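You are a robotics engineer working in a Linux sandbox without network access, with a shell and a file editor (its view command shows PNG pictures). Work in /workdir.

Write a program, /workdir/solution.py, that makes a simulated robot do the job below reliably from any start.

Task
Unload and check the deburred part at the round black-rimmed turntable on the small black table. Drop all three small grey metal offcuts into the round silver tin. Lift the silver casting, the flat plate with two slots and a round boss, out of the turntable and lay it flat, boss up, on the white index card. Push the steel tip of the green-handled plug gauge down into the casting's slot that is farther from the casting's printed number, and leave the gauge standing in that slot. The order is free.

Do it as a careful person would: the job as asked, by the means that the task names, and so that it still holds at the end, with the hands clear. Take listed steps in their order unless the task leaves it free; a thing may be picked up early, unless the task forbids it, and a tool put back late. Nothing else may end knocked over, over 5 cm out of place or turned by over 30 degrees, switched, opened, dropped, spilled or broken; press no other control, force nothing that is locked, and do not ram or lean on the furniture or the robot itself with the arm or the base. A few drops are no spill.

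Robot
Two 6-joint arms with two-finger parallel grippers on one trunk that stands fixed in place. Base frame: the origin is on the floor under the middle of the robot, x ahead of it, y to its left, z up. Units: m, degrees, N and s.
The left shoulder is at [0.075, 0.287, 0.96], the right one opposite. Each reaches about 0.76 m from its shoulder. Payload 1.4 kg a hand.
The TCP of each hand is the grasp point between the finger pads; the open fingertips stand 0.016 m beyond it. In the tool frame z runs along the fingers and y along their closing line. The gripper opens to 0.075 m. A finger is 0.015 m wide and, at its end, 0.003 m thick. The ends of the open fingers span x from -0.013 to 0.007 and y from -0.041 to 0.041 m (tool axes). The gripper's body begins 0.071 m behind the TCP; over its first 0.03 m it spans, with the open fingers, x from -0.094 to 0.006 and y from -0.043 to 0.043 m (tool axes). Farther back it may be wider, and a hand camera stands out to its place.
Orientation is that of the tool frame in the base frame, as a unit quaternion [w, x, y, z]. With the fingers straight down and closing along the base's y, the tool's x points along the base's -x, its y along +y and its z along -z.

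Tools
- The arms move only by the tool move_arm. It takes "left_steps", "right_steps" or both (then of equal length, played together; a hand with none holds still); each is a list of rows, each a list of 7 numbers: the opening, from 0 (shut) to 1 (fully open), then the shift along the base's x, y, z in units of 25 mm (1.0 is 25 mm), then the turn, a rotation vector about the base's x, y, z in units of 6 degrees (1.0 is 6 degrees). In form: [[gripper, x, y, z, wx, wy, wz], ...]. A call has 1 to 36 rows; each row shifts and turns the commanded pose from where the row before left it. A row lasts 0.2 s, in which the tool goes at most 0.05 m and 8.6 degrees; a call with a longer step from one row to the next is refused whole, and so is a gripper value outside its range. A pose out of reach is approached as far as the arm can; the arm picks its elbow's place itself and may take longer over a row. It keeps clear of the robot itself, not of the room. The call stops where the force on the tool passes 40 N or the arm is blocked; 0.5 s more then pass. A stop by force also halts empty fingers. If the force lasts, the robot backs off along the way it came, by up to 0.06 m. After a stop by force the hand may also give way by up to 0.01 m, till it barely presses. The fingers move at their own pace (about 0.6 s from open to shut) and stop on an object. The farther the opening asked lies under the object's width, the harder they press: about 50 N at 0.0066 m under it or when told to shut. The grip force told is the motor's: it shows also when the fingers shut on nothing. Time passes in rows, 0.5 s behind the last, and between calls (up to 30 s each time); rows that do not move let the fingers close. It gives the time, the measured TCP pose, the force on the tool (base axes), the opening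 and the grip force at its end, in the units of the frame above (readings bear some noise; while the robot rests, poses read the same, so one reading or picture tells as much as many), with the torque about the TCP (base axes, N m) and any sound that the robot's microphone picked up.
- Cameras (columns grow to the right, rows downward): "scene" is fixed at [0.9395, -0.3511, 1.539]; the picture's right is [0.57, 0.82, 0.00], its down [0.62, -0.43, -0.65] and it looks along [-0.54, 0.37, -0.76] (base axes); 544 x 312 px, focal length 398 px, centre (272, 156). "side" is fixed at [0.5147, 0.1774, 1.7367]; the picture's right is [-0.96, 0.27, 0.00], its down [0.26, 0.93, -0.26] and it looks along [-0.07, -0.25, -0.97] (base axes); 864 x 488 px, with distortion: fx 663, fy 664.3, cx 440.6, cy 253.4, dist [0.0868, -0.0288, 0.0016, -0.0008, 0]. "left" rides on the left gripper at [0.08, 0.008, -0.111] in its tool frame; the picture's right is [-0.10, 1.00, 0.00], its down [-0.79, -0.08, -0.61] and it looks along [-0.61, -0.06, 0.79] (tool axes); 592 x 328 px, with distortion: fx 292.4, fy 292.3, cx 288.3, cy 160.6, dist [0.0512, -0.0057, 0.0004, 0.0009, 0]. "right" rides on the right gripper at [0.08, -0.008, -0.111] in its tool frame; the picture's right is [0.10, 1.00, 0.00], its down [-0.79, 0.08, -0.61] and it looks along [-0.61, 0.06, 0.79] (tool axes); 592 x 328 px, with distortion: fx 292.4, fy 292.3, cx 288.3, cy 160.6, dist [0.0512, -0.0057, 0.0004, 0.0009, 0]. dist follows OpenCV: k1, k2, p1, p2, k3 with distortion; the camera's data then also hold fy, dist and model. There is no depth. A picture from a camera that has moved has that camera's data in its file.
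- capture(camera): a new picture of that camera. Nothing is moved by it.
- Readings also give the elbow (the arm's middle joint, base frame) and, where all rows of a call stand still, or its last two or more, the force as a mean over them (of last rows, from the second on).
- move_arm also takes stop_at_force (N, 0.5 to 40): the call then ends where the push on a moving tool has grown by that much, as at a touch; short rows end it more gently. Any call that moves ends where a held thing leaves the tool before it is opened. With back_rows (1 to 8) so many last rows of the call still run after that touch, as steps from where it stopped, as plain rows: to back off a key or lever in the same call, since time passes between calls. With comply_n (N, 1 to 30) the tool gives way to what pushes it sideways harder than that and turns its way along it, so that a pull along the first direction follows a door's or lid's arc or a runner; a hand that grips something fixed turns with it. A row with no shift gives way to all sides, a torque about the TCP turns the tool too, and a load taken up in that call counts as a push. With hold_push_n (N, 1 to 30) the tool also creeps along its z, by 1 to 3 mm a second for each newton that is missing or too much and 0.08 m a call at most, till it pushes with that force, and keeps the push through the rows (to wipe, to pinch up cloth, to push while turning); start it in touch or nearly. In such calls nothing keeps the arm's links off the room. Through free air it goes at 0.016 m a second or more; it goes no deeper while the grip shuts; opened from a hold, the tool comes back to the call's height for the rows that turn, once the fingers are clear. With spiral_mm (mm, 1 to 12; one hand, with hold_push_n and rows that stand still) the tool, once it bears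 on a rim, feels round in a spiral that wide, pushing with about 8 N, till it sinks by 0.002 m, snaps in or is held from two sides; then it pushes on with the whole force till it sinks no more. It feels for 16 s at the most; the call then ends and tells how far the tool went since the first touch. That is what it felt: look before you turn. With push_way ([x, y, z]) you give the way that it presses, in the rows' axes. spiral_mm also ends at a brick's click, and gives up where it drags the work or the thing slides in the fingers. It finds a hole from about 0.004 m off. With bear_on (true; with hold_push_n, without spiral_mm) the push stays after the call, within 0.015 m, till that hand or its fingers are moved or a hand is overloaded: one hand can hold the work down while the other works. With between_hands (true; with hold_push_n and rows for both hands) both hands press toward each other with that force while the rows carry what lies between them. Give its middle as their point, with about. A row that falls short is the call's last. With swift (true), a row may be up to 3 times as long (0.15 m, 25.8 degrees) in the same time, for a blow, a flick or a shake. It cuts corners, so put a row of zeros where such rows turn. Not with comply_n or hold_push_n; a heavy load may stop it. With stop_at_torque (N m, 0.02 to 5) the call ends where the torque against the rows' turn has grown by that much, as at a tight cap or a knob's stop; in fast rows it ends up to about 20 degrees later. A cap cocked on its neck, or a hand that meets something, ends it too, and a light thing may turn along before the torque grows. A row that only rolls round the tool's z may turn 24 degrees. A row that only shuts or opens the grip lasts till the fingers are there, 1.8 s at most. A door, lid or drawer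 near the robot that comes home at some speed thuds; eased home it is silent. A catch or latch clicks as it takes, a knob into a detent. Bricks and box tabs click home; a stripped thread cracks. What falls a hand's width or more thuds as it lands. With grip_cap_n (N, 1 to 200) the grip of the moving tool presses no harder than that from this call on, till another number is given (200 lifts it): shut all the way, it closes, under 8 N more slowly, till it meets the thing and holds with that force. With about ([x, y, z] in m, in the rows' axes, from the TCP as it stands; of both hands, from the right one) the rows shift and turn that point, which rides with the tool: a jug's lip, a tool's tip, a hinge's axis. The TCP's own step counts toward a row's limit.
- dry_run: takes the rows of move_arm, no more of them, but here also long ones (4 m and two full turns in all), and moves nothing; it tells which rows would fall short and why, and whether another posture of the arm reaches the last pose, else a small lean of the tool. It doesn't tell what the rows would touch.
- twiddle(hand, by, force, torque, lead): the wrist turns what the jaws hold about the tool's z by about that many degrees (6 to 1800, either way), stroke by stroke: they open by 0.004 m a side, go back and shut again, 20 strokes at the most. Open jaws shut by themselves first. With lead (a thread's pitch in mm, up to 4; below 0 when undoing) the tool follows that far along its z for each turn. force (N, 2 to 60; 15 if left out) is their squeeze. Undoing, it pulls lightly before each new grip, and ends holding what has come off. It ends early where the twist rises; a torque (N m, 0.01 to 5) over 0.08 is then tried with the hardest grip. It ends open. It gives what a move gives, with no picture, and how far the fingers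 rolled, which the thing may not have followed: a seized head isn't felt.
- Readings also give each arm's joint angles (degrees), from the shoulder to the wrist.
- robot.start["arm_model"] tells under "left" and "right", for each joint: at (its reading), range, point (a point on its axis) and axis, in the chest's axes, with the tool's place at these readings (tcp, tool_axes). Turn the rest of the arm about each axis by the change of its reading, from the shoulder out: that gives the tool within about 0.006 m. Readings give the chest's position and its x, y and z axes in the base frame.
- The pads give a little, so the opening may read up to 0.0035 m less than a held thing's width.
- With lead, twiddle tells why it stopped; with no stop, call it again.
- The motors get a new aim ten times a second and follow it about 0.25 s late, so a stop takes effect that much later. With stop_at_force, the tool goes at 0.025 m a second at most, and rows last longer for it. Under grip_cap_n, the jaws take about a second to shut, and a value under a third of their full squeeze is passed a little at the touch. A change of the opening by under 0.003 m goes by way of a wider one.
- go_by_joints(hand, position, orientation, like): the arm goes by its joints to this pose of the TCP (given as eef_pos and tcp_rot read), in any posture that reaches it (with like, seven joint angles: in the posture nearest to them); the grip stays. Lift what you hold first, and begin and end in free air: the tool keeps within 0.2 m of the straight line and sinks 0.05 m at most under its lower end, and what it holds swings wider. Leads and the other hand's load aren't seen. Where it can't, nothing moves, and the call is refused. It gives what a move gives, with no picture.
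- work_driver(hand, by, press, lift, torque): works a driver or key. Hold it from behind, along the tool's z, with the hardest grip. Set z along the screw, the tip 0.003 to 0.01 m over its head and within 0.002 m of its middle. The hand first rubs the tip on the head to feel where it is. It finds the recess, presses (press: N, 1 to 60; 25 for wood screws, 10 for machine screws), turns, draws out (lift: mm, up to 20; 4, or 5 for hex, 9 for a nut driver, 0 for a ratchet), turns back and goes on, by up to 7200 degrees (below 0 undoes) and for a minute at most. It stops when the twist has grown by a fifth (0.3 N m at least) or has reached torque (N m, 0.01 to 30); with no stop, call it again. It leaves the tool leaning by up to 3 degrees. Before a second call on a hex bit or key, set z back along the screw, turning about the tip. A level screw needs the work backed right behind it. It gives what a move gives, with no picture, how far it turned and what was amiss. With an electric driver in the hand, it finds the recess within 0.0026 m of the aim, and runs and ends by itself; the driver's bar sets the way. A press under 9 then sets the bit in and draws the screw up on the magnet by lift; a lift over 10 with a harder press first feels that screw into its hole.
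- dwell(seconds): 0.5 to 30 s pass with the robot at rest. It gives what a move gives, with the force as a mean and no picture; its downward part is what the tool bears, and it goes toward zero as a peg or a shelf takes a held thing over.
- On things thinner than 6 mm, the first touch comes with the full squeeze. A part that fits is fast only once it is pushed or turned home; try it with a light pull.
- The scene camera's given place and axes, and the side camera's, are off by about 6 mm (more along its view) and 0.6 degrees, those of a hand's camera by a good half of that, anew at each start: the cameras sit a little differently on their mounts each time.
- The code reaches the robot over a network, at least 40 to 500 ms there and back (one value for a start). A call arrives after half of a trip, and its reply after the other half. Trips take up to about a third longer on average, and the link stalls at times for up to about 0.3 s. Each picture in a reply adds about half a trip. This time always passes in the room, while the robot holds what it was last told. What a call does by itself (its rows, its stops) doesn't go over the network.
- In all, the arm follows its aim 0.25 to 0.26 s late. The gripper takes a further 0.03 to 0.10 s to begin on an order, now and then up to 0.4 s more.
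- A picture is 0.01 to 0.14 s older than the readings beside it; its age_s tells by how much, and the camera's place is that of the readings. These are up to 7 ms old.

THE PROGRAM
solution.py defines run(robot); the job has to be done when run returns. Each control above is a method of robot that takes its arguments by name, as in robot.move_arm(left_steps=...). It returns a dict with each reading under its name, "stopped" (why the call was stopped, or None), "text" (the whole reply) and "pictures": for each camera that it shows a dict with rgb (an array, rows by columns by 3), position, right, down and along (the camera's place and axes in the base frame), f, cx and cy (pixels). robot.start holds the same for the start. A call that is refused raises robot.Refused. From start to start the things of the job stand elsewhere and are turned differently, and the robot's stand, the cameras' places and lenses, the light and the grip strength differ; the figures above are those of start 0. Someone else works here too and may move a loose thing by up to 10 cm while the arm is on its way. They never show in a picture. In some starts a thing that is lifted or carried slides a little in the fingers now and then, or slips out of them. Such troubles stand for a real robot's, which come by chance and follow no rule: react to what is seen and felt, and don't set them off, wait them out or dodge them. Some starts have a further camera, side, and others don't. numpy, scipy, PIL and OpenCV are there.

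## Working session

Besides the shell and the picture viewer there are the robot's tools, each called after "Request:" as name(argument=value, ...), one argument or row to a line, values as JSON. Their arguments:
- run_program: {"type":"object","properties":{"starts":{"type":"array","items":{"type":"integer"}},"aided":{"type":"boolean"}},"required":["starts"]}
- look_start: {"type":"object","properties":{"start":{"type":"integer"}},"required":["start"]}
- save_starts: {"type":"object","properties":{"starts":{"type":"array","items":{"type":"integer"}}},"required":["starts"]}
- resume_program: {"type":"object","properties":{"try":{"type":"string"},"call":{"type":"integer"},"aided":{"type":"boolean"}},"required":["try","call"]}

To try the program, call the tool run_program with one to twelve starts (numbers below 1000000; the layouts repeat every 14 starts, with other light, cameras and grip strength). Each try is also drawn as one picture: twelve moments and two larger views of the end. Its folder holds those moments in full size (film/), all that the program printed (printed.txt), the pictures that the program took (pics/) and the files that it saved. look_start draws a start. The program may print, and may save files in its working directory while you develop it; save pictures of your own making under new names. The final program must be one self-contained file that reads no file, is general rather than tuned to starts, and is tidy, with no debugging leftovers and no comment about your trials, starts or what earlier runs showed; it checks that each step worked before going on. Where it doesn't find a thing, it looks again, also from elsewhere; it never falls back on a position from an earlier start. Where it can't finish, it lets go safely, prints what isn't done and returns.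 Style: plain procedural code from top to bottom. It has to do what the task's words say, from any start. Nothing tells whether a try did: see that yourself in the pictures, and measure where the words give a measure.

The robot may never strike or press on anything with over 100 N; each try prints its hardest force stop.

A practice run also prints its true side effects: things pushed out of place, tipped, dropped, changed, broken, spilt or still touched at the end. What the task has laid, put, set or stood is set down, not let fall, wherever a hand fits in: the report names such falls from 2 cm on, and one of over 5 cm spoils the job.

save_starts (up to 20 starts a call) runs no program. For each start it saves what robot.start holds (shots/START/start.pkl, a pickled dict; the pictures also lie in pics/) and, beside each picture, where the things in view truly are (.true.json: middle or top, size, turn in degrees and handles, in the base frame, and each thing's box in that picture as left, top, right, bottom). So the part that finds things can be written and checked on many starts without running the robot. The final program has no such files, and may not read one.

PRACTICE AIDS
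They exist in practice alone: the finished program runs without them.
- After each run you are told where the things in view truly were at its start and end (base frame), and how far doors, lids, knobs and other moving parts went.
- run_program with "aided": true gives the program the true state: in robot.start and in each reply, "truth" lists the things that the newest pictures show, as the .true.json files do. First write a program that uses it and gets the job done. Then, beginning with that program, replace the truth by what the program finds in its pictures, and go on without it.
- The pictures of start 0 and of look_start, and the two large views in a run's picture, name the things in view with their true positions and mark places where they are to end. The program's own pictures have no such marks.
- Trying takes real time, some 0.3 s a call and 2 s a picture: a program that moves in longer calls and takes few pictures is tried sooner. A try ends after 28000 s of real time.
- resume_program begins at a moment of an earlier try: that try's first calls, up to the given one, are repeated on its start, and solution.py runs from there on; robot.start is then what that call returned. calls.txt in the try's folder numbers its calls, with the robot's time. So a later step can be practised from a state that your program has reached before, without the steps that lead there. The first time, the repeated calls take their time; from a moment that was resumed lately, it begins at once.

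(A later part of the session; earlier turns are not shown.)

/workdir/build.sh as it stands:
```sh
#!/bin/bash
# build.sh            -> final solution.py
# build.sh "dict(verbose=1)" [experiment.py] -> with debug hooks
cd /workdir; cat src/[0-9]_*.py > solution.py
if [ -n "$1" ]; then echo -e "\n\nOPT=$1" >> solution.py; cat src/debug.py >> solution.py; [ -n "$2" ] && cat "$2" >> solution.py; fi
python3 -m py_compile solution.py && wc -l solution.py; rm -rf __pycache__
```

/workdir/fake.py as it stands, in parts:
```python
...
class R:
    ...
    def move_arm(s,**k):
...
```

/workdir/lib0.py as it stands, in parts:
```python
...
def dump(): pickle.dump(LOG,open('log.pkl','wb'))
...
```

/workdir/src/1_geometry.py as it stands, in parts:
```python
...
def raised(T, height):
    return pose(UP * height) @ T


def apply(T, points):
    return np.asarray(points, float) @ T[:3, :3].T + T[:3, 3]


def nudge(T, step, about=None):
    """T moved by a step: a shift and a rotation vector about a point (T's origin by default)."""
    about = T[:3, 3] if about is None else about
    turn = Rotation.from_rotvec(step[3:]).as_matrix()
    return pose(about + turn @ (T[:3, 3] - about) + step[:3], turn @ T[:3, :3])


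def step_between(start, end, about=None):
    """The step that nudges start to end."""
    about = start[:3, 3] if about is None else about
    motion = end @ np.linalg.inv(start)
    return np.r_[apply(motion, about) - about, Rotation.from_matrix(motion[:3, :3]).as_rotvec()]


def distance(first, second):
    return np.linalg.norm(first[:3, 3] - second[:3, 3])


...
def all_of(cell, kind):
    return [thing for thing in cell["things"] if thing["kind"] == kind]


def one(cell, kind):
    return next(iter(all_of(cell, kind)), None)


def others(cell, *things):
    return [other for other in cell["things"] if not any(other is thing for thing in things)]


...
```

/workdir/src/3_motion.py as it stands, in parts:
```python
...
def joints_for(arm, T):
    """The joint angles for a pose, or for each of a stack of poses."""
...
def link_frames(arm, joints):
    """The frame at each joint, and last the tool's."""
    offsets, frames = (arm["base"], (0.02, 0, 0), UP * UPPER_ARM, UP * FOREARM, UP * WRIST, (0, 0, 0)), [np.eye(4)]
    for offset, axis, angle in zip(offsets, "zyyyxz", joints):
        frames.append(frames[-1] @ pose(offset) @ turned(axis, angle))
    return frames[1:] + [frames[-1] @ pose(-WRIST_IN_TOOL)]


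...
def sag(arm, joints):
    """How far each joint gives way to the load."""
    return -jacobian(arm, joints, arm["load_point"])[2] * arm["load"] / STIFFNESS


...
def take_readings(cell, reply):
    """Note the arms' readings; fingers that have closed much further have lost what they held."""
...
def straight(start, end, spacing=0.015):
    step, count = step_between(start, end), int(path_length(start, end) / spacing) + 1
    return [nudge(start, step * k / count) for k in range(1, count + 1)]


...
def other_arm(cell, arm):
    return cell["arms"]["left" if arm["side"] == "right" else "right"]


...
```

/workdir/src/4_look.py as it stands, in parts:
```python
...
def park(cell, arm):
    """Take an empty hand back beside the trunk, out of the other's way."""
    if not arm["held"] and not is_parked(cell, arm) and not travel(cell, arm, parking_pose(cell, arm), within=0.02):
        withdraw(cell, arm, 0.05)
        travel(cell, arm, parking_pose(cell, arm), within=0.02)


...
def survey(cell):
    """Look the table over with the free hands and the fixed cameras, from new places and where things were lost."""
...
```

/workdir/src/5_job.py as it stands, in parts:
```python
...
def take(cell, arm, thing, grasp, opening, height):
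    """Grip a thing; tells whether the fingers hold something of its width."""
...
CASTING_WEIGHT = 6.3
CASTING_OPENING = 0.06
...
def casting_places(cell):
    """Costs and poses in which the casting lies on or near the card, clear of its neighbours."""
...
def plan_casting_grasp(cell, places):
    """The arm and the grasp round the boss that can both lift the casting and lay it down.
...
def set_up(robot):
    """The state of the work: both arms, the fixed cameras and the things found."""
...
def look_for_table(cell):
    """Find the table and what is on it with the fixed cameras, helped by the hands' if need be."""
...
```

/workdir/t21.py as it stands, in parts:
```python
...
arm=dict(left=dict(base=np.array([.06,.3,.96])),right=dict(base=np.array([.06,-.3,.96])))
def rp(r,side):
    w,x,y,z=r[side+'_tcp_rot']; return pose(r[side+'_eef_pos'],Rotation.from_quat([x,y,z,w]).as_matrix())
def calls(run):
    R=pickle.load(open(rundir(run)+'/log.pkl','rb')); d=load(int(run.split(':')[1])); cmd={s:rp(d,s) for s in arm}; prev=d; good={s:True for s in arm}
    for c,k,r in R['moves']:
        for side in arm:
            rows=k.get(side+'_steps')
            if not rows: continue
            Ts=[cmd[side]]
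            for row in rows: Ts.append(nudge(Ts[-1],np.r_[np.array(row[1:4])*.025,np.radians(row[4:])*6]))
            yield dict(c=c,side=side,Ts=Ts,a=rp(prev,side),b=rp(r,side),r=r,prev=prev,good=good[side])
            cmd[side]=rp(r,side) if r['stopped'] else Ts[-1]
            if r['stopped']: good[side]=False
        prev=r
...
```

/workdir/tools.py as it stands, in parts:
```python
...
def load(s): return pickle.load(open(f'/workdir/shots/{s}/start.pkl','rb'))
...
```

```bash
cd /workdir && cat > t30.py <<'EOF'
from t21 import *
import tools
def calls(d):
    R=pickle.load(open(d+'/log.pkl','rb')); prev=None; cmd={}; good={s:True for s in arm}
    st={s:None for s in arm}
    for s in arm:
        j=json.load(open(d+'/pics/000_%s.json'%s)); st[s]=j
    M=R['moves']; L=[l for l in R['log'] if 'mark' in l][0]['cell']
    cmd={s:L['arms'][s]['command'] for s in arm}; prev={s:L['arms'][s]['read'] for s in arm}
    for c,k,r in M:
        for side in arm:
            rows=k.get(side+'_steps')
            if rows:
                Ts=[cmd[side]]
                for row in rows: Ts.append(nudge(Ts[-1],np.r_[np.array(row[1:4])*.025,np.radians(row[4:])*6]))
                yield dict(c=c,side=side,Ts=Ts,a=prev[side],b=rp(r,side),r=r,good=good[side])
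                cmd[side]=rp(r,side) if r['stopped'] else Ts[-1]
                if r['stopped']: good[side]=False
            prev[side]=rp(r,side)
X=[]
for d in sorted(glob.glob('runs/01[5789]_*')+glob.glob('runs/01[0-4]_*')):
    try:
        for x in calls(d):
            x['run']=d[6:].replace('_start',':'); X.append(x)
    except Exception as e: print(d,repr(e)[:60])
for x in X: x['r']={k:v for k,v in x['r'].items() if k.startswith(x['side']) or k in('stopped','clock')}
pickle.dump(X,open('/tmp/X.pkl','wb')); print(len(X))
EOF
python3 t30.py
cat > t31.py <<'EOF'
from t21 import *
X=pickle.load(open('/tmp/X.pkl','rb')); n=np.linalg.norm
def line(x):
    A=arm[x['side']]; l0=step_between(x['a'],x['Ts'][0])[:3]*1e3; l1=step_between(x['b'],x['Ts'][-1])[:3]*1e3; dc=step_between(x['Ts'][0],x['Ts'][-1])[:3]*1e3; dm=step_between(x['a'],x['b'])[:3]*1e3; last=step_between(x['Ts'][-2],x['Ts'][-1])[:3]*1e3
    return '%-6s%4d %s rows %2d lag0 %3.0f lag1 %3.0f dlag %2.0f cmd %3.0f (z %3.0f) moved %3.0f last %2.0f (z %3.0f) jlag %s'%(x['run'],x['c'],'STOP' if x['r']['stopped'] else '    ',len(x['Ts'])-1,n(l0),n(l1),n(l1-l0),n(dc),dc[2],n(dm),n(last),last[2],(joints_for(A,x['Ts'][-1])-joints_for(A,x['b']))[1:4].round(1))
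G=[x for x in X if x['good']]
if __name__=='__main__':
    for x in G:
        if x['r']['stopped'] and 'blocked' in x['r']['stopped']: print(line(x))
    print()
    P=[x for x in G if not x['r']['stopped'] and distance(x['b'],x['Ts'][-1])>.058]
    print(len(P))
    for x in sorted(P,key=lambda x:distance(x['a'],x['Ts'][0])-distance(x['b'],x['Ts'][-1]))[:24]: print(line(x))
    print()
    for x in sorted(P,key=lambda x:-distance(x['b'],x['Ts'][-1]))[:8]: print(line(x))
EOF
python3 t31.py
```

```text
runs/011_start0 FileNotFoundError(2, 'No such file or directory')
runs/012_start0 FileNotFoundError(2, 'No such file or directory')
runs/013_start0 FileNotFoundError(2, 'No such file or directory')
runs/014_start0 FileNotFoundError(2, 'No such file or directory')
4881
10:0    78 STOP rows 20 lag0   4 lag1  75 dlag 77 cmd  78 (z  72) moved   1 last  4 (z   4) jlag [-2.2 -2.1 -8. ]
15:0    75 STOP rows 10 lag0  60 lag1 113 dlag 53 cmd  55 (z  54) moved  14 last 16 (z -15) jlag [ -4.7  -2.1 -11. ]
15:5    90 STOP rows  5 lag0  59 lag1  70 dlag 11 cmd   6 (z  -5) moved  17 last  3 (z   1) jlag [-3.5 -1.1 -5.3]
17:0    74 STOP rows 12 lag0   8 lag1  61 dlag 68 cmd  69 (z  64) moved   1 last  6 (z   5) jlag [-2.2 -1.5 -6.1]
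17:12  102 STOP rows 10 lag0  56 lag1 106 dlag 50 cmd  52 (z  52) moved  14 last  8 (z  -8) jlag [-4.2 -2.9 -9.9]
17:4    75 STOP rows 10 lag0  50 lag1 101 dlag 51 cmd  51 (z  51) moved  19 last 10 (z  -9) jlag [-4.2 -3.  -9.1]
17:6    89 STOP rows 10 lag0  59 lag1 110 dlag 51 cmd  53 (z  53) moved  13 last  9 (z  -9) jlag [ -4.2  -2.4 -10.6]
18:0    27 STOP rows 16 lag0  51 lag1 135 dlag 85 cmd  86 (z  86) moved  27 last 11 (z -10) jlag [ -5.2  -3.4 -12.9]
18:6    28 STOP rows 16 lag0  52 lag1 136 dlag 84 cmd  87 (z  87) moved  25 last 12 (z -12) jlag [ -5.8  -2.5 -13.2]
19:14   89 STOP rows  2 lag0  61 lag1  77 dlag 16 cmd  12 (z  11) moved   4 last  6 (z   6) jlag [-2.6 -2.4 -6.9]
19:20  113 STOP rows 10 lag0  77 lag1 116 dlag 39 cmd  40 (z  40) moved  17 last 15 (z -15) jlag [ -4.4  -2.2 -12.1]
19:25  111 STOP rows 11 lag0  76 lag1  98 dlag 24 cmd  62 (z -62) moved  81 last 10 (z  10) jlag [-3.3 -2.5 -9.3]

118
10:1    95      rows 19 lag0   5 lag1  68 dlag 70 cmd  73 (z  66) moved   4 last  4 (z   3) jlag [-2.2 -1.6 -7.8]
15:0    74      rows 12 lag0   7 lag1  60 dlag 66 cmd  70 (z  65) moved   4 last  6 (z   5) jlag [-2.  -1.7 -5.9]
15:13   77      rows 12 lag0   9 lag1  60 dlag 68 cmd  71 (z  66) moved   3 last  6 (z   6) jlag [-2.2 -1.2 -6.2]
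17:6    88      rows 12 lag0   8 lag1  59 dlag 67 cmd  70 (z  64) moved   3 last  6 (z   5) jlag [-1.6 -1.8 -6.3]
15:1    77      rows 10 lag0  55 lag1  85 dlag 31 cmd  51 (z  51) moved  21 last  6 (z  -6) jlag [-3.8 -2.3 -6.8]
15:13   78      rows 10 lag0  60 lag1  88 dlag 28 cmd  54 (z  54) moved  26 last  9 (z  -9) jlag [-3.6 -1.9 -7.9]
15:2    81      rows 10 lag0  48 lag1  74 dlag 26 cmd  51 (z  51) moved  26 last 10 (z  -9) jlag [-3.4 -2.  -5.9]
17:2    75      rows 10 lag0  49 lag1  74 dlag 26 cmd  50 (z  49) moved  25 last  7 (z  -6) jlag [-3.3 -2.2 -5.8]
17:7    77      rows 10 lag0  54 lag1  78 dlag 24 cmd  51 (z  51) moved  28 last 13 (z -12) jlag [-3.4 -2.1 -6.5]
15:9    76      rows 10 lag0  45 lag1  69 dlag 25 cmd  48 (z  48) moved  25 last  4 (z  -4) jlag [-3.  -2.1 -6.1]
15:13  153      rows 10 lag0  44 lag1  68 dlag 25 cmd  47 (z  47) moved  25 last  7 (z  -7) jlag [-3.6 -1.5 -5.7]
10:1    96      rows  9 lag0  68 lag1  92 dlag 26 cmd  59 (z  59) moved  33 last  2 (z   2) jlag [-4.5 -2.  -7.1]
15:8    74      rows 10 lag0  51 lag1  74 dlag 24 cmd  51 (z  51) moved  28 last 11 (z -10) jlag [-3.2 -2.3 -6.4]
19:20  111      rows  4 lag0  37 lag1  60 dlag 23 cmd  24 (z  22) moved   1 last  6 (z   6) jlag [-2.5 -1.1 -5.6]
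19:14   88      rows  4 lag0  39 lag1  61 dlag 23 cmd  24 (z  22) moved   1 last  6 (z   6) jlag [-2.1 -1.9 -5.6]
19:25  100      rows  4 lag0  36 lag1  58 dlag 22 cmd  23 (z  21) moved   1 last  6 (z   5) jlag [-2.1 -1.6 -5.3]
15:3   102      rows 10 lag0  42 lag1  65 dlag 23 cmd  49 (z  49) moved  27 last 12 (z -12) jlag [-3.  -1.9 -5.5]
17:10  150      rows 10 lag0  45 lag1  67 dlag 23 cmd  50 (z  49) moved  27 last 13 (z -12) jlag [-3.4 -1.9 -5.2]
19:21   79      rows  4 lag0  38 lag1  60 dlag 22 cmd  23 (z  21) moved   2 last  6 (z   5) jlag [-2.6 -1.3 -5.4]
19:27   77      rows  4 lag0  36 lag1  58 dlag 22 cmd  23 (z  21) moved   1 last  6 (z   5) jlag [-2.2 -1.2 -5.4]
15:5    79      rows 10 lag0  53 lag1  73 dlag 21 cmd  52 (z  52) moved  31 last 15 (z -14) jlag [-3.2 -2.  -5.9]
19:17  145      rows  3 lag0  41 lag1  59 dlag 17 cmd  18 (z  15) moved   1 last  6 (z   5) jlag [-2.5 -1.7 -5.4]
19:20  112      rows  3 lag0  60 lag1  77 dlag 17 cmd  18 (z  17) moved   1 last  6 (z   6) jlag [-2.8 -1.9 -7. ]
19:23  115      rows  3 lag0  42 lag1  59 dlag 17 cmd  18 (z  15) moved   1 last  6 (z   5) jlag [-1.9 -1.8 -6.5]

10:1    96      rows  9 lag0  68 lag1  92 dlag 26 cmd  59 (z  59) moved  33 last  2 (z   2) jlag [-4.5 -2.  -7.1]
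19:21  190      rows  4 lag0  80 lag1  90 dlag 10 cmd  10 (z  -8) moved   0 last  1 (z  -1) jlag [5.7 1.6 2.4]
15:13   79      rows  5 lag0  88 lag1  88 dlag  2 cmd   6 (z   6) moved   5 last 15 (z -15) jlag [-3.7 -1.7 -8.1]
15:13   78      rows 10 lag0  60 lag1  88 dlag 28 cmd  54 (z  54) moved  26 last  9 (z  -9) jlag [-3.6 -1.9 -7.9]
19:25  102      rows 10 lag0  75 lag1  88 dlag 14 cmd  39 (z  38) moved  25 last 11 (z -11) jlag [-3.5 -2.4 -7.3]
15:1    77      rows 10 lag0  55 lag1  85 dlag 31 cmd  51 (z  51) moved  21 last  6 (z  -6) jlag [-3.8 -2.3 -6.8]
19:21  164      rows  4 lag0  74 lag1  84 dlag 10 cmd  10 (z  -8) moved   0 last  1 (z  -1) jlag [ 6.1  2.2 -0. ]
15:1    78      rows  6 lag0  85 lag1  81 dlag  5 cmd  10 (z  10) moved  14 last 13 (z -13) jlag [-3.3 -2.4 -6.7]
```

```bash
cd /workdir
cat > ex/a.py <<'EOF'
def experiment(robot):
    cell=set_up(robot); look_for_table(cell); survey(cell)
    casting=one(cell,'casting'); cell['things']=others(cell,*all_of(cell,'offcut'))
    arm,grasp=plan_casting_grasp(cell,casting_places(cell)); park(cell,other_arm(cell,arm))
    assert take(cell,arm,casting,grasp,CASTING_OPENING,.04)
    arm.update(load=CASTING_WEIGHT, load_point=apply(arm["grip"], (0.006, 0, 0.01))); R0=arm['read']; C0=arm['command']
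    def rep(t,r):
        take_readings(cell,r); s=step_between(arm['read'],arm['command'])
        print(t,r['stopped'],'| rise',((arm['read']-R0)[:3,3]*1e3),'turn',np.degrees(step_between(R0,arm['read'])[3:]),'lag %.0f/%.1f'%(np.linalg.norm(s[:3])*1e3,np.degrees(np.linalg.norm(s[3:]))),'F',arm['force'],'t',r['clock'])
        if r['stopped'] or 'joints' in t: print('     ',[l for l in r['text'].split('\n') if not l.startswith(('left_','right_','clock','chest'))])
        return r['stopped']
    def run_rows(t,goal,spacing=.008,**k):
        poses=[arm['command'],*straight(arm['command'],goal,spacing)]
        rows=[[0,*(s[:3]/.025),*(np.degrees(s[3:])/6)] for s in map(step_between,poses,poses[1:])]
        r=robot.move_arm(left_steps=np.array(rows).tolist(),**k); arm['command']=goal
        return rep(t,r)
    def by_joints(t,T):
        x,y,z,w=Rotation.from_matrix(T[:3,:3]).as_quat()
        try: r=robot.go_by_joints(hand='left',position=T[:3,3].tolist(),orientation=[w,x,y,z])
        except robot.Refused as e: print(t,'refused',e); return True
        arm['command']=T; return rep(t,r)
    q=joints_for(arm,raised(R0,.045)); TOP=link_frames(arm,q-sag(arm,q))[-1]
    for k in ({},dict(comply_n=30),dict(stop_at_force=40),dict(swift=True),dict(stop_at_torque=5),None,{}):
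        bad=by_joints('joints up',TOP) if k is None else run_rows('up %s'%k,TOP,**k)
        if not bad: bad=run_rows('  hold',TOP,**(k or {})) or run_rows('  more',raised(TOP,.02),**(k or {})) or run_rows('  down',C0,**(k or {}))
        if bad: by_joints('  joints back',C0)
EOF
./build.sh "dict(verbose=1,noside=0)" ex/a.py
```

```text
2102 solution.py
```

Request:
run_program(
  starts=[14,6],
  aided=true,
)

```text
start 14: the program ran to its end; ended at 117 s after 34 calls; force stops 0; side effects: casting done is still touched; picture: runs/020_start14/film.png
truly, at the start (base frame, m): sprue offcut middle [0.509, -0.227, 0.744], turned -135.0 degrees; offcut tin middle [0.499, -0.053, 0.765], turned -135.0 degrees; sprue offcut middle [0.512, -0.181, 0.744], turned -115.0 degrees; sprue offcut middle [0.507, 0.11, 0.744], turned 6.0 degrees; finished casting middle [0.654, 0.029, 0.819], turned -135.0 degrees; index card middle [0.575, -0.169, 0.741], turned -85.0 degrees; plug gauge middle [0.523, -0.287, 0.747], turned -85.0 degrees; deburred slot top [0.659, 0.062, 0.797], turned -135.0 degrees
truly, at the end (base frame, m): sprue offcut middle [0.509, -0.227, 0.744], turned -135.0 degrees; offcut tin middle [0.499, -0.053, 0.765], turned -135.0 degrees; sprue offcut middle [0.512, -0.181, 0.744], turned -115.0 degrees; sprue offcut middle [0.507, 0.11, 0.744], turned 6.0 degrees; finished casting middle [0.638, 0.037, 0.823], turned -121.0 degrees; index card middle [0.575, -0.169, 0.741], turned -85.0 degrees; plug gauge middle [0.523, -0.287, 0.747], turned -85.0 degrees; deburred slot top [0.634, 0.068, 0.8], turned -121.0 degrees; black turntable middle [0.656, 0.03, 0.763], turned to 0.0 degrees (shut 0.0, open 360.0)
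truly, parts that move: black turntable turns from 0 (shut) to 360 (open) degrees: -0 at the start, -0 to -0 on the way, 0 at the end
left joints allow a turn about the tool's z of: [100.0, -130.0]", 'stops so far: 3', 'stopped in row 16 (left hand): the arm was blocked; the commanded pose is now the measured one']
  joints back None | rise [-3.  -4.2  4.9] turn [-1.5  1.7  0.1] lag 10/2.0 F [-0.7  1.   5.1] t 97.8
      ['stops so far: 3']
up {'swift': True} stopped in row 16 (left hand): the arm was blocked; the commanded pose is now the measured one | rise [-15.4   7.4   6.1] turn [2.2 6.  0.6] lag 120/19.1 F [-0.5  0.9 -1.6] t 102.2
      ["left joints allow a turn about the tool's z of: [100.0, -130.0]", 'stops so far: 4', 'stopped in row 16 (left hand): the arm was blocked; the commanded pose is now the measured one']
  joints back None | rise [-3.5 -3.5  4.6] turn [-0.9  1.9 -0.1] lag 10/1.8 F [-2.8  1.6  4.4] t 103.1
      ['stops so far: 4']
up {'stop_at_torque': 5} stopped in row 16 (left hand): the arm was blocked; the commanded pose is now the measured one | rise [-16.1   6.5   5.6] turn [2.4 6.4 0.3] lag 120/19.5 F [-0.1  0.3 -1.3] t 107.5
      ["left joints allow a turn about the tool's z of: [100.0, -130.0]", 'stops so far: 5', 'stopped in row 16 (left hand): the arm was blocked; the commanded pose is now the measured one']
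  joints back None | rise [-2.3 -3.4  5. ] turn [-1.2  1.4  0.2] lag 10/1.6 F [0.  0.6 4.9] t 108.5
      ['stops so far: 5']
joints up None | rise [-4.7  3.4 18.9] turn [ 0.9  2.  -0. ] lag 104/14.9 F [  3.7  -1.8 -11.2] t 109.5
      ['stops so far: 5']
  hold stopped in row 1 (left hand): the arm was blocked; the commanded pose is now the measured one | rise [-13.4   5.    5.3] turn [ 1.6  5.1 -0. ] lag 120/18.1 F [-1.4 -0.2 -1.5] t 110.9
      ["left joints allow a turn about the tool's z of: [100.0, -130.0]", 'stops so far: 6', 'stopped in row 1 (left hand): the arm was blocked; the commanded pose is now the measured one']
  joints back None | rise [-3.  -3.5  4.9] turn [-1.   1.2 -0.2] lag 10/1.3 F [-5.9  3.   4.3] t 111.8
      ['stops so far: 6']
up {} stopped in row 16 (left hand): the arm was blocked; the commanded pose is now the measured one | rise [-14.5   7.6   6. ] turn [2.4 6.2 0.6] lag 120/19.3 F [ 4.4 -1.8 -2.8] t 116.2
      ["left joints allow a turn about the tool's z of: [100.0, -130.0]", 'stops so far: 7', 'stopped in row 16 (left hand): the arm was blocked; the commanded pose is now the measured one']
  joints back None | rise [-2.  -2.7  5.1] turn [-0.7  1.4 -0. ] lag 10/1.3 F [-2.   1.7  4.2] t 117.1
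      ['stops so far: 7']

start 6: the program ran to its end; ended at 115 s after 35 calls; force stops 0; side effects: casting done is still touched; picture: runs/020_start6/film.png
truly, at the start (base frame, m): sprue offcut middle [0.544, -0.191, 0.744], turned -135.0 degrees; offcut tin middle [0.534, -0.018, 0.765], turned -135.0 degrees; sprue offcut middle [0.541, -0.148, 0.744], turned 29.0 degrees; sprue offcut middle [0.542, 0.105, 0.744], turned 92.0 degrees; finished casting middle [0.69, 0.065, 0.819], turned -135.0 degrees; index card middle [0.61, -0.134, 0.741], turned -85.0 degrees; plug gauge middle [0.559, -0.251, 0.747], turned -85.0 degrees; deburred slot top [0.694, 0.098, 0.797], turned -135.0 degrees
truly, at the end (base frame, m): sprue offcut middle [0.544, -0.191, 0.744], turned -135.0 degrees; offcut tin middle [0.534, -0.018, 0.765], turned -135.0 degrees; sprue offcut middle [0.541, -0.148, 0.744], turned 29.0 degrees; sprue offcut middle [0.542, 0.105, 0.744], turned 92.0 degrees; finished casting middle [0.68, 0.066, 0.823], turned -130.0 degrees; index card middle [0.61, -0.134, 0.741], turned -85.0 degrees; plug gauge middle [0.559, -0.251, 0.747], turned -85.0 degrees; deburred slot top [0.681, 0.098, 0.8], turned -130.0 degrees; black turntable middle [0.691, 0.066, 0.763], turned to 0.0 degrees (shut 0.0, open 360.0)
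truly, parts that move: black turntable turns from 0 (shut) to 360 (open) degrees: -0 at the start, -0 to -0 on the way, 0 at the end
left joints allow a turn about the tool's z of: [100.0, -130.0]", 'stops so far: 3', 'stopped in row 16 (left hand): the arm was blocked; the commanded pose is now the measured one']
  joints back None | rise [-4.4 -3.8  4.8] turn [-1.4  2.   0.2] lag 11/2.4 F [-0.7  2.2  5.6] t 96.5
      ['stops so far: 3']
up {'swift': True} stopped in row 16 (left hand): the arm was blocked; the commanded pose is now the measured one | rise [-16.3   6.8   5.9] turn [1.9 6.  0.5] lag 122/19.3 F [ 0.1  0.5 -1.1] t 100.8
      ["left joints allow a turn about the tool's z of: [100.0, -140.0]", 'stops so far: 4', 'stopped in row 16 (left hand): the arm was blocked; the commanded pose is now the measured one']
  joints back None | rise [-3.6 -3.7  4.7] turn [-1.4  2.1  0.2] lag 11/2.4 F [-1.4  1.5  4.4] t 101.7
      ['stops so far: 4']
up {'stop_at_torque': 5} stopped in row 16 (left hand): the arm was blocked; the commanded pose is now the measured one | rise [-18.    6.7   5.9] turn [1.8 6.5 0.2] lag 122/19.6 F [ 0.3  1.2 -1.5] t 106.0
      ["left joints allow a turn about the tool's z of: [100.0, -130.0]", 'stops so far: 5', 'stopped in row 16 (left hand): the arm was blocked; the commanded pose is now the measured one']
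  joints back None | rise [-3.8 -3.   4.6] turn [-1.3  2.2  0.4] lag 11/2.5 F [-0.8  1.7  4.2] t 106.8
      ['stops so far: 5']
joints up None | rise [-4.5  1.3 18.6] turn [ 0.6  2.  -0.2] lag 105/15.0 F [ -3.3   1.  -10.2] t 107.7
      ['stops so far: 5']
  hold stopped in row 1 (left hand): the arm was blocked; the commanded pose is now the measured one | rise [-13.4   4.3   5.3] turn [1.3 5.3 0.3] lag 121/18.4 F [-1.6  0.9 -1.4] t 109.0
      ["left joints allow a turn about the tool's z of: [100.0, -130.0]", 'stops so far: 6', 'stopped in row 1 (left hand): the arm was blocked; the commanded pose is now the measured one']
  joints back None | rise [-3.3 -2.2  4.4] turn [-1.   1.7  0.3] lag 10/1.9 F [-0.5  1.6  4.4] t 109.8
      ['stops so far: 6']
up {} stopped in row 16 (left hand): the arm was blocked; the commanded pose is now the measured one | rise [-17.    7.3   5.4] turn [1.9 6.3 0.5] lag 123/19.5 F [-0.6  0.1 -1.1] t 114.2
      ["left joints allow a turn about the tool's z of: [100.0, -130.0]", 'stops so far: 7', 'stopped in row 16 (left hand): the arm was blocked; the commanded pose is now the measured one']
  joints back None | rise [-3.7 -2.9  4.2] turn [-1.2  2.1  0.2] lag 10/2.3 F [-1.5  1.2  5.6] t 115.0
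      ['stops so far: 7']
```

```bash
cd /workdir && ls && wc -l src/*.py && cat src/3_motion.py
```

```text
P.json
build.sh
calib.py
data.py
dev.py
eng.py
ev.sh
ex
fake.py
fing.py
kin.py
lg.sh
lib0.py
mkres.py
mkx.py
models.py
ov.py
pics
runs
shots
solution.py
src
src_ctx3
src_run15
src_run17
start0
sub.py
t1.py
t10.py
t11.py
t12.py
t13.py
t14.py
t15.py
t16.py
t17.py
t18.py
t19.py
t2.py
t20.py
t21.py
t22.py
t23.py
t24.py
t25.py
t26.py
t27.py
t28.py
t29.py
t3.py
t30.py
t31.py
t4.py
t5.py
t6.py
t7.py
t8.py
t9.py
tools.py
v
   319 src/1_geometry.py
   245 src/2_vision.py
   365 src/3_motion.py
   310 src/4_look.py
   717 src/5_job.py
   117 src/debug.py
  2073 total
# ---------------------------------------------------------------- the arms' geometry
# Joint angles are in degrees: base, shoulder, elbow, wrist, swing and roll, all zero when stretched upward.

UPPER_ARM, FOREARM, WRIST = 0.264, 0.2522, 0.0739
WRIST_IN_TOOL = np.array([-0.044, 0.0, -0.1664])
JOINT_RANGE = np.array([[-100, -40, 20, -70, -83, -114], [100, 112, 150, 97.5, 83, 114]])
STIFFNESS = np.radians([80, 80, 80, 10, 10, 10])    # N m per degree
FRICTION = np.array([0.25, 0.7, 0.6, 0.3, 0.25, 0.35])
GRIP_WIDTHS = dict(offcut=(0.004, 0.025), casting=(0.02, 0.045), gauge=(0.008, 0.02))


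def joints_for(arm, T):
    """The joint angles for a pose, or for each of a stack of poses."""
    x, y, z, place = np.moveaxis(T[..., :3, :], (-1, -2), (0, 1))
    wrist = (place + x * WRIST_IN_TOOL[0] + z * WRIST_IN_TOOL[2]).T - arm["base"]
    base = np.arctan2(wrist[..., 1], wrist[..., 0])
    cos, sin = np.cos(base), np.sin(base)
    pitch = np.arctan2(z[0] * cos + z[1] * sin, -z[2])
    level = -np.array([np.cos(pitch) * cos, np.cos(pitch) * sin, np.sin(pitch)])
    ahead = np.hypot(wrist[..., 0], wrist[..., 1]) - 0.02 - WRIST * np.sin(pitch)
    above = wrist[..., 2] + WRIST * np.cos(pitch)
    bend = (ahead ** 2 + above ** 2 - UPPER_ARM ** 2 - FOREARM ** 2) / (2 * UPPER_ARM * FOREARM)
    elbow = np.arccos(np.clip(bend, -1, 1))
    shoulder = np.arctan2(ahead, above) - np.arctan2(FOREARM * np.sin(elbow), UPPER_ARM + FOREARM * np.cos(elbow))
    swing = np.arcsin(np.clip(z[0] * sin - z[1] * cos, -1, 1))
    roll = np.arctan2(-(y * level).sum(0), (x * level).sum(0))
    return np.degrees([base, shoulder, elbow, np.pi - pitch - shoulder - elbow, swing, roll]).T


def link_frames(arm, joints):
    """The frame at each joint, and last the tool's."""
    offsets, frames = (arm["base"], (0.02, 0, 0), UP * UPPER_ARM, UP * FOREARM, UP * WRIST, (0, 0, 0)), [np.eye(4)]
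    for offset, axis, angle in zip(offsets, "zyyyxz", joints):
        frames.append(frames[-1] @ pose(offset) @ turned(axis, angle))
    return frames[1:] + [frames[-1] @ pose(-WRIST_IN_TOOL)]


def range_left(arm, T):
    """How many degrees the joint nearest to its limit has left at a pose as it would be read."""
    joints = joints_for(arm, T)
    return np.minimum(joints - JOINT_RANGE[0], JOINT_RANGE[1] - joints).min(-1)


def jacobian(arm, joints, point=(0, 0, 0)):
    """The step of a point in the tool frame for a radian of each joint."""
    frames = np.array(link_frames(arm, joints))
    axes = frames[range(6), :3, [2, 1, 1, 1, 0, 2]]
    return np.c_[np.cross(axes, apply(frames[6], point) - frames[:6, :3, 3]), axes].T


def sag(arm, joints):
    """How far each joint gives way to the load."""
    return -jacobian(arm, joints, arm["load_point"])[2] * arm["load"] / STIFFNESS


def error_terms(arm, T):
    """How offsets, own weight, load and a shifted frame each move the hand away from a pose as it is read."""
    joints = joints_for(arm, T)
    twists, own = np.radians(jacobian(arm, joints)), -jacobian(arm, joints, (-0.04, 0, -0.1))[2]
    frame = np.eye(6)
    frame[:3, 3:] = np.cross(np.eye(3), T[:3, 3] - [0.55, 0, TABLE_HEIGHT]).T
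    return np.c_[twists, twists * own, twists * sag(arm, joints) * STIFFNESS, frame, np.kron(np.eye(2), T[:3, :3])]


ERROR_USUAL = np.r_[0, 0, 0.3, 0.8, 0, 0, 0, 0.5, 1, 1, 1, 0, 0, 0.03, 0.05, 0.3, 0.3, 0, np.zeros(12)]
ERROR_SPREAD = np.r_[0.5, 0.6, 0.8, 1.2, 0.8, 0.8, 0, 1, 1.5, 3, 3, 3, 0, 0.06, 0.1, 0.4, 0.4, 0.4,
                     spread(5, 0.4, 4, 0.3), spread(1, 0.4)]
ERROR_LOCAL = spread(1.2, 0.3)


def nearness(T, poses):
    """One for equal poses, falling to zero as they part."""
    return np.exp(-(((poses - T)[..., :3, :] * [1, 1, 1, 10]) ** 2).sum((-1, -2)))


def hand_error(arm, T):
    """The step from a pose as it is read to where the hand truly is."""
    return error_terms(arm, T) @ arm["errors"] + nearness(T, arm["seen_at"]) @ arm["local_errors"]


def learn_error(arm, error, covariance):
    """Add a measured error at the present pose and refit the arm's errors as a Gaussian process."""
    arm["samples"].append((arm["read"], error_terms(arm, arm["read"]), error, covariance))
    poses, terms, errors, covariances = (np.array(column) for column in zip(*arm["samples"]))
    terms = np.vstack(terms)
    local = np.kron([nearness(T, poses) for T in poses], np.diag(ERROR_LOCAL ** 2))
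    gains = np.linalg.solve(terms * ERROR_SPREAD ** 2 @ terms.T + local + block_diag(*covariances),
                            errors.ravel() - terms @ ERROR_USUAL)
    arm.update(errors=ERROR_USUAL + ERROR_SPREAD ** 2 * (gains @ terms), seen_at=poses,
               local_errors=gains.reshape(-1, 6) * ERROR_LOCAL ** 2)


def true_pose(arm):
    return nudge(arm["read"], hand_error(arm, arm["read"]))


def as_read(arm, T):
    """What the arm reads when the hand truly is at T."""
    return nudge(T, -hand_error(arm, nudge(T, -hand_error(arm, T))))


def reaches(arm, *poses):
    return all(range_left(arm, T) > -8 and range_left(arm, as_read(arm, T)) > 1.5 for T in poses)


def hand_at(T, opening):
    return dict(kind="hand", model=hand_model(round(opening * 1000)), T=T)


LINKS = [model([], [prism(circle(x, 0, radius, 8), -45, length * 1000 + 40)])
         for x, radius, length in ((0, 55, UPPER_ARM), (-25, 65, FOREARM), (0, 50, WRIST))]
LINK_POINTS = [surface_points(link["solids"], 0.035) for link in LINKS]


def arm_body(arm, T=None):
    """The hand and the links as things, where they are or with the hand at T."""
    T, opening = (true_pose(arm), arm["width"]) if T is None else (T, FULL_OPENING)
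    frames = link_frames(arm, joints_for(arm, T))
    return [hand_at(T, opening), *(dict(kind="link", model=link, T=frame) for link, frame in zip(LINKS, frames[1:]))]


def gaps_to(things, arm, T, opening, load=None):
    """The gap between each thing and an arm with its hand at T, load included; the other arm gets more room."""
    points = hand_model(round(opening * 1000))["points"]
    if load:
        points = np.r_[points, apply(arm["grip"], SURFACES[load["kind"]])]
    points, frames = apply(T, points), link_frames(arm, joints_for(arm, T))
    links = np.vstack([apply(frame, surface) for frame, surface in zip(frames[2:], LINK_POINTS[1:])])
    gaps = np.array([depth_outside(points, [thing]).min() for thing in things])
    for k, thing in enumerate(things):
        if thing["kind"] in ("hand", "link"):
            gaps[k] = min(gaps[k], depth_outside(links, [thing], 0.08).min() - 0.028)
    return gaps


def clearance(arm, T, opening, things, load=None):
    return gaps_to(things, arm, T, opening, load).min()


# ---------------------------------------------------------------- moving

def take_readings(cell, reply):
    """Note the arms' readings; fingers that have closed much further have lost what they held."""
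    for side, arm in cell["arms"].items():
        w, x, y, z = reply[side + "_tcp_rot"]
        arm.update(read=pose(reply[side + "_eef_pos"], Rotation.from_quat([x, y, z, w]).as_matrix()),
                   width=reply[side + "_gripper_width"], force=np.array(reply[side + "_wrist_force"]))
        if arm["held"] and arm["width"] < GRIP_WIDTHS[arm["held"]["kind"]][0]:
            arm.update(held=None, load=0)
        if arm["held"]:
            arm["held"]["T"] = true_pose(arm) @ arm["grip"]


def leading(arm, share):
    """The command that bears a share of the load's weight with the hand where it is."""
    joints = joints_for(arm, arm["read"])
    return link_frames(arm, joints - share * sag(arm, joints))[-1]


def share_borne(arm):
    """How much of the load's weight the present command bears."""
    height = arm["read"][2, 3]
    return (arm["command"][2, 3] - height) / max(leading(arm, 1)[2, 3] - height, 0.001)


def send(cell, arm, aims):
    """Command a series of poses, one a row; tells whether the call ran to its end."""
    for first in range(0, len(aims), 36):
        poses = [arm["command"], *aims[first:first + 36]]
        rows = [[arm["opening"] / FULL_OPENING, *(step[:3] / 0.025), *(np.degrees(step[3:]) / 6)]
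                for step in map(step_between, poses, poses[1:])]
        try:
            reply = cell["robot"].move_arm(**{arm["side"] + "_steps": np.array(rows).tolist()})
        except cell["robot"].Refused:
            return False
        arm["command"] = poses[-1]
        take_readings(cell, reply)
        if reply["stopped"]:
            # The pose at the stop becomes the command, and a load then pulls the hand down from it.
            take_readings(cell, cell["robot"].dwell(seconds=0.5))
            arm["command"] = leading(arm, np.clip(share_borne(arm) - 1.2, 0, 0.85))
            return False
        if "out of reach" in reply["text"]:
            arm["command"] = leading(arm, 1)
            return False
    return True


def path_length(start, end):
    """The length of a step, with a degree counted as 5 mm."""
    step = step_between(start, end)
    return max(np.linalg.norm(step[:3]), np.degrees(np.linalg.norm(step[3:])) * 0.005)


def straight(start, end, spacing=0.015):
    step, count = step_between(start, end), int(path_length(start, end) / spacing) + 1
    return [nudge(start, step * k / count) for k in range(1, count + 1)]


def bear(cell, arm, share):
    """Take up or hand over a share of the load's weight, in stages and without moving the hand."""
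    aims = straight(arm["command"], leading(arm, share), 0.006)
    return all(send(cell, arm, aims[k:k + 4]) for k in range(0, len(aims), 4))


def follow(cell, arm, path, pace, learn=True):
    """Run along poses as they are read, at most pace a row, leading each joint by its friction and sag.

    A hand that falls much farther behind its command in one call counts as blocked. So a load's weight
    is taken up first, and under load the lead for friction is taken back at the end.
    """
    if arm["load"] and share_borne(arm) < 0.75 and not bear(cell, arm, 1):
        return False
    path = [arm["read"], *path]
    joints = joints_for(arm, np.array(path))
    marks = np.cumsum([0] + [path_length(a, b) + 1e-9 for a, b in zip(path, path[1:])])
    stops = [marks[-1]]
    while stops[0] > 0:
        stops.insert(0, stops[0] - min(pace, 0.0015 + marks[-1] - stops[0], 0.004 + 0.7 * stops[0]))
    reached, way, aims = joints[0], np.zeros(6), [arm["command"]]
    lead = joints_for(arm, arm["command"]) - reached + sag(arm, reached)
    for stop in stops[1:]:
        wanted = np.array([np.interp(stop, marks, angles) for angles in joints.T])
        moving = np.abs(wanted - reached) > 0.08 * FRICTION
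        way, reached = np.where(moving, np.sign(wanted - reached), way), np.where(moving, wanted, reached)
        lead = np.where(moving, way * arm["friction"] * (1 + arm["load"] / 12), lead)
        aims += straight(aims[-1], link_frames(arm, reached + lead - sag(arm, reached))[-1], 0.042)
    if arm["load"]:
        aims += [aims[-1], link_frames(arm, reached + 0.2 * lead - sag(arm, reached))[-1]]
    done = send(cell, arm, aims[1:])
    arm["way"] = np.where(way, way, arm["way"])
    if done and learn:
        short = np.clip(reached - joints_for(arm, arm["read"]), -3, 3) * np.abs(way)
        friction = np.clip(arm["friction"] + 0.4 * way * short, 0.3 * FRICTION, 2 * FRICTION)
        drift = short - way * (friction - arm["friction"])
        arm.update(friction=friction, command=link_frames(arm, joints_for(arm, arm["command"]) - drift)[-1])
    return done


MISS_WEIGHTS = np.diag([1, 1, 1, 0.05, 0.05, 0.05])


def correction(arm, miss, weights):
    """The pose that makes up for a miss with few joints, since each may overshoot, most if it turns back."""
    joints, options = joints_for(arm, arm["read"]), []
    effects = weights @ np.radians(jacobian(arm, joints))
    for used in list(product((0, 1), repeat=6))[1:]:
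        change = np.linalg.lstsq(effects * used, miss, rcond=1e-6)[0]
        doubt = FRICTION * np.where(change * arm["way"] < 0, 0.25, 0.08) * used + 0.1 * np.abs(change)
        options.append((((effects @ change - miss) ** 2).sum() + ((effects * doubt) ** 2).sum(), change))
    return link_frames(arm, joints + min(options, key=lambda option: option[0])[1])[-1]


def settle(cell, arm, goal, within, weights=MISS_WEIGHTS):
    """Close in on a true pose through free air until the readings agree; fails if it stays well off."""
    aim = as_read(arm, goal)
    for tries_left in range(6, -1, -1):
        miss = weights @ step_between(arm["read"], aim)
        if np.linalg.norm(miss) < within or not tries_left:
            break
        if not follow(cell, arm, [correction(arm, miss, weights)], 0.005):
            return False
    return np.linalg.norm(miss) < within + 0.004


def move_straight(cell, arm, goal, pace=0.008, within=None, weights=MISS_WEIGHTS):
    """Go straight to a true pose; without a tolerance the hand may meet something at the end."""
    done = follow(cell, arm, straight(arm["read"], as_read(arm, goal)), pace, learn=within is not None)
    return done and (within is None or settle(cell, arm, goal, within, weights))


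def set_opening(cell, arm, opening):
    if opening != arm["opening"]:
        arm["opening"] = opening
        send(cell, arm, [arm["command"]])


def backed_off(T, height):
    """A hand pose drawn back to a height above itself, halfway between upward and along the fingers."""
    way = UP - T[:3, 2]
    return pose(way / way[2] * height) @ T


def withdraw(cell, arm, height):
    move_straight(cell, arm, backed_off(true_pose(arm), height), 0.012)


def other_arm(cell, arm):
    return cell["arms"]["left" if arm["side"] == "right" else "right"]


def parking_pose(cell, arm):
    y = one(cell, "table")["T"][1, 3] + 0.13 if arm["side"] == "left" else -0.42
    return pose((0.27, y, 0.98)) @ hand_pose(0, 0)


def obstacles(cell, arm, without=None, parked=False):
    """All that an arm has to keep clear of, the other arm as it stands or parked."""
    other = other_arm(cell, arm)
    return [*others(cell, arm["held"], without), *cell["room"],
            *arm_body(other, parking_pose(cell, other) if parked else None)]


def air_over_table(cell):
    """The layer in which a thing may turn up that someone has moved."""
    return dict(kind="air", model=MODELS["air"], T=one(cell, "table")["T"])


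def routes(arm, start, end):
    """Ways between two poses as they are read: straight ones, then by the joints, ever higher."""
    line = straight(start, end)
    part = np.arange(1, len(line) + 1) / len(line)
    hump = np.clip(np.minimum(part, 1 - part) * 4, 0, 1) ** 0.6
    first, last = joints_for(arm, start), joints_for(arm, end)
    for height in (0, 0.015, 0.03, 0.05, 0.08, 0.12, 0.18):
        if np.abs(first - last).max() < 90:
            yield [raised(T, height * h) for T, h in zip(line, hump)]
        lift = np.array([0, -110 * height, 0, 0, 0, 0])
        yield [link_frames(arm, first + k * (last - first) + h * lift)[-1] for k, h in zip(part, hump)]


def travel(cell, arm, goal, low=False, within=0.003):
    """Take the hand to a true pose by a way that keeps clear of everything; low ways are for loads."""
    things, end = obstacles(cell, arm) + ([] if low else [air_over_table(cell)]), as_read(arm, goal)
    margin, pace = (0.012, 0.025) if low else (0.018, 0.038)

    def gaps(T):
        return gaps_to(things, arm, nudge(T, hand_error(arm, T)), arm["width"], arm["held"])

    # Near its ends a way may be as close to a thing as they are, but it may end inside nothing except air.
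    floor = [-np.inf if thing["kind"] == "air" else 0.002 for thing in things]
    ends = [(arm["read"], gaps(arm["read"])), (end, np.maximum(gaps(end), floor))]

    def spare_room(T):
        return (gaps(T) - np.min([g - 0.002 + 0.2 * distance(T, E) for E, g in ends], 0).clip(max=margin)).min()

    least_range = min(0, range_left(arm, arm["read"]))
    best, most = None, -0.004
    for path in routes(arm, arm["read"], end):
        if range_left(arm, np.array(path)).min() >= least_range:
            spare = min(map(spare_room, path))
            if spare > most:
                best, most = path, spare
            if spare >= 0:
                break
    return best is not None and follow(cell, arm, best, pace) and settle(cell, arm, goal, within)


def best_option(options, penalty):
    """Of options given as (cost, ...), the least sum of cost and penalty and its option; None if all are barred."""
    best, least = None, np.inf
    for cost, *option in sorted(options, key=lambda option: option[0]):
        if cost >= least:
            break
        total = cost + penalty(*option)
        if total < least:
            best, least = option, total
    return least, best


def tightness(gap, least, enough):
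    """A penalty for a narrow gap."""
    return np.where(gap < least, np.inf, 3 * (np.maximum(enough - gap, 0) / (enough - least)) ** 2)
```

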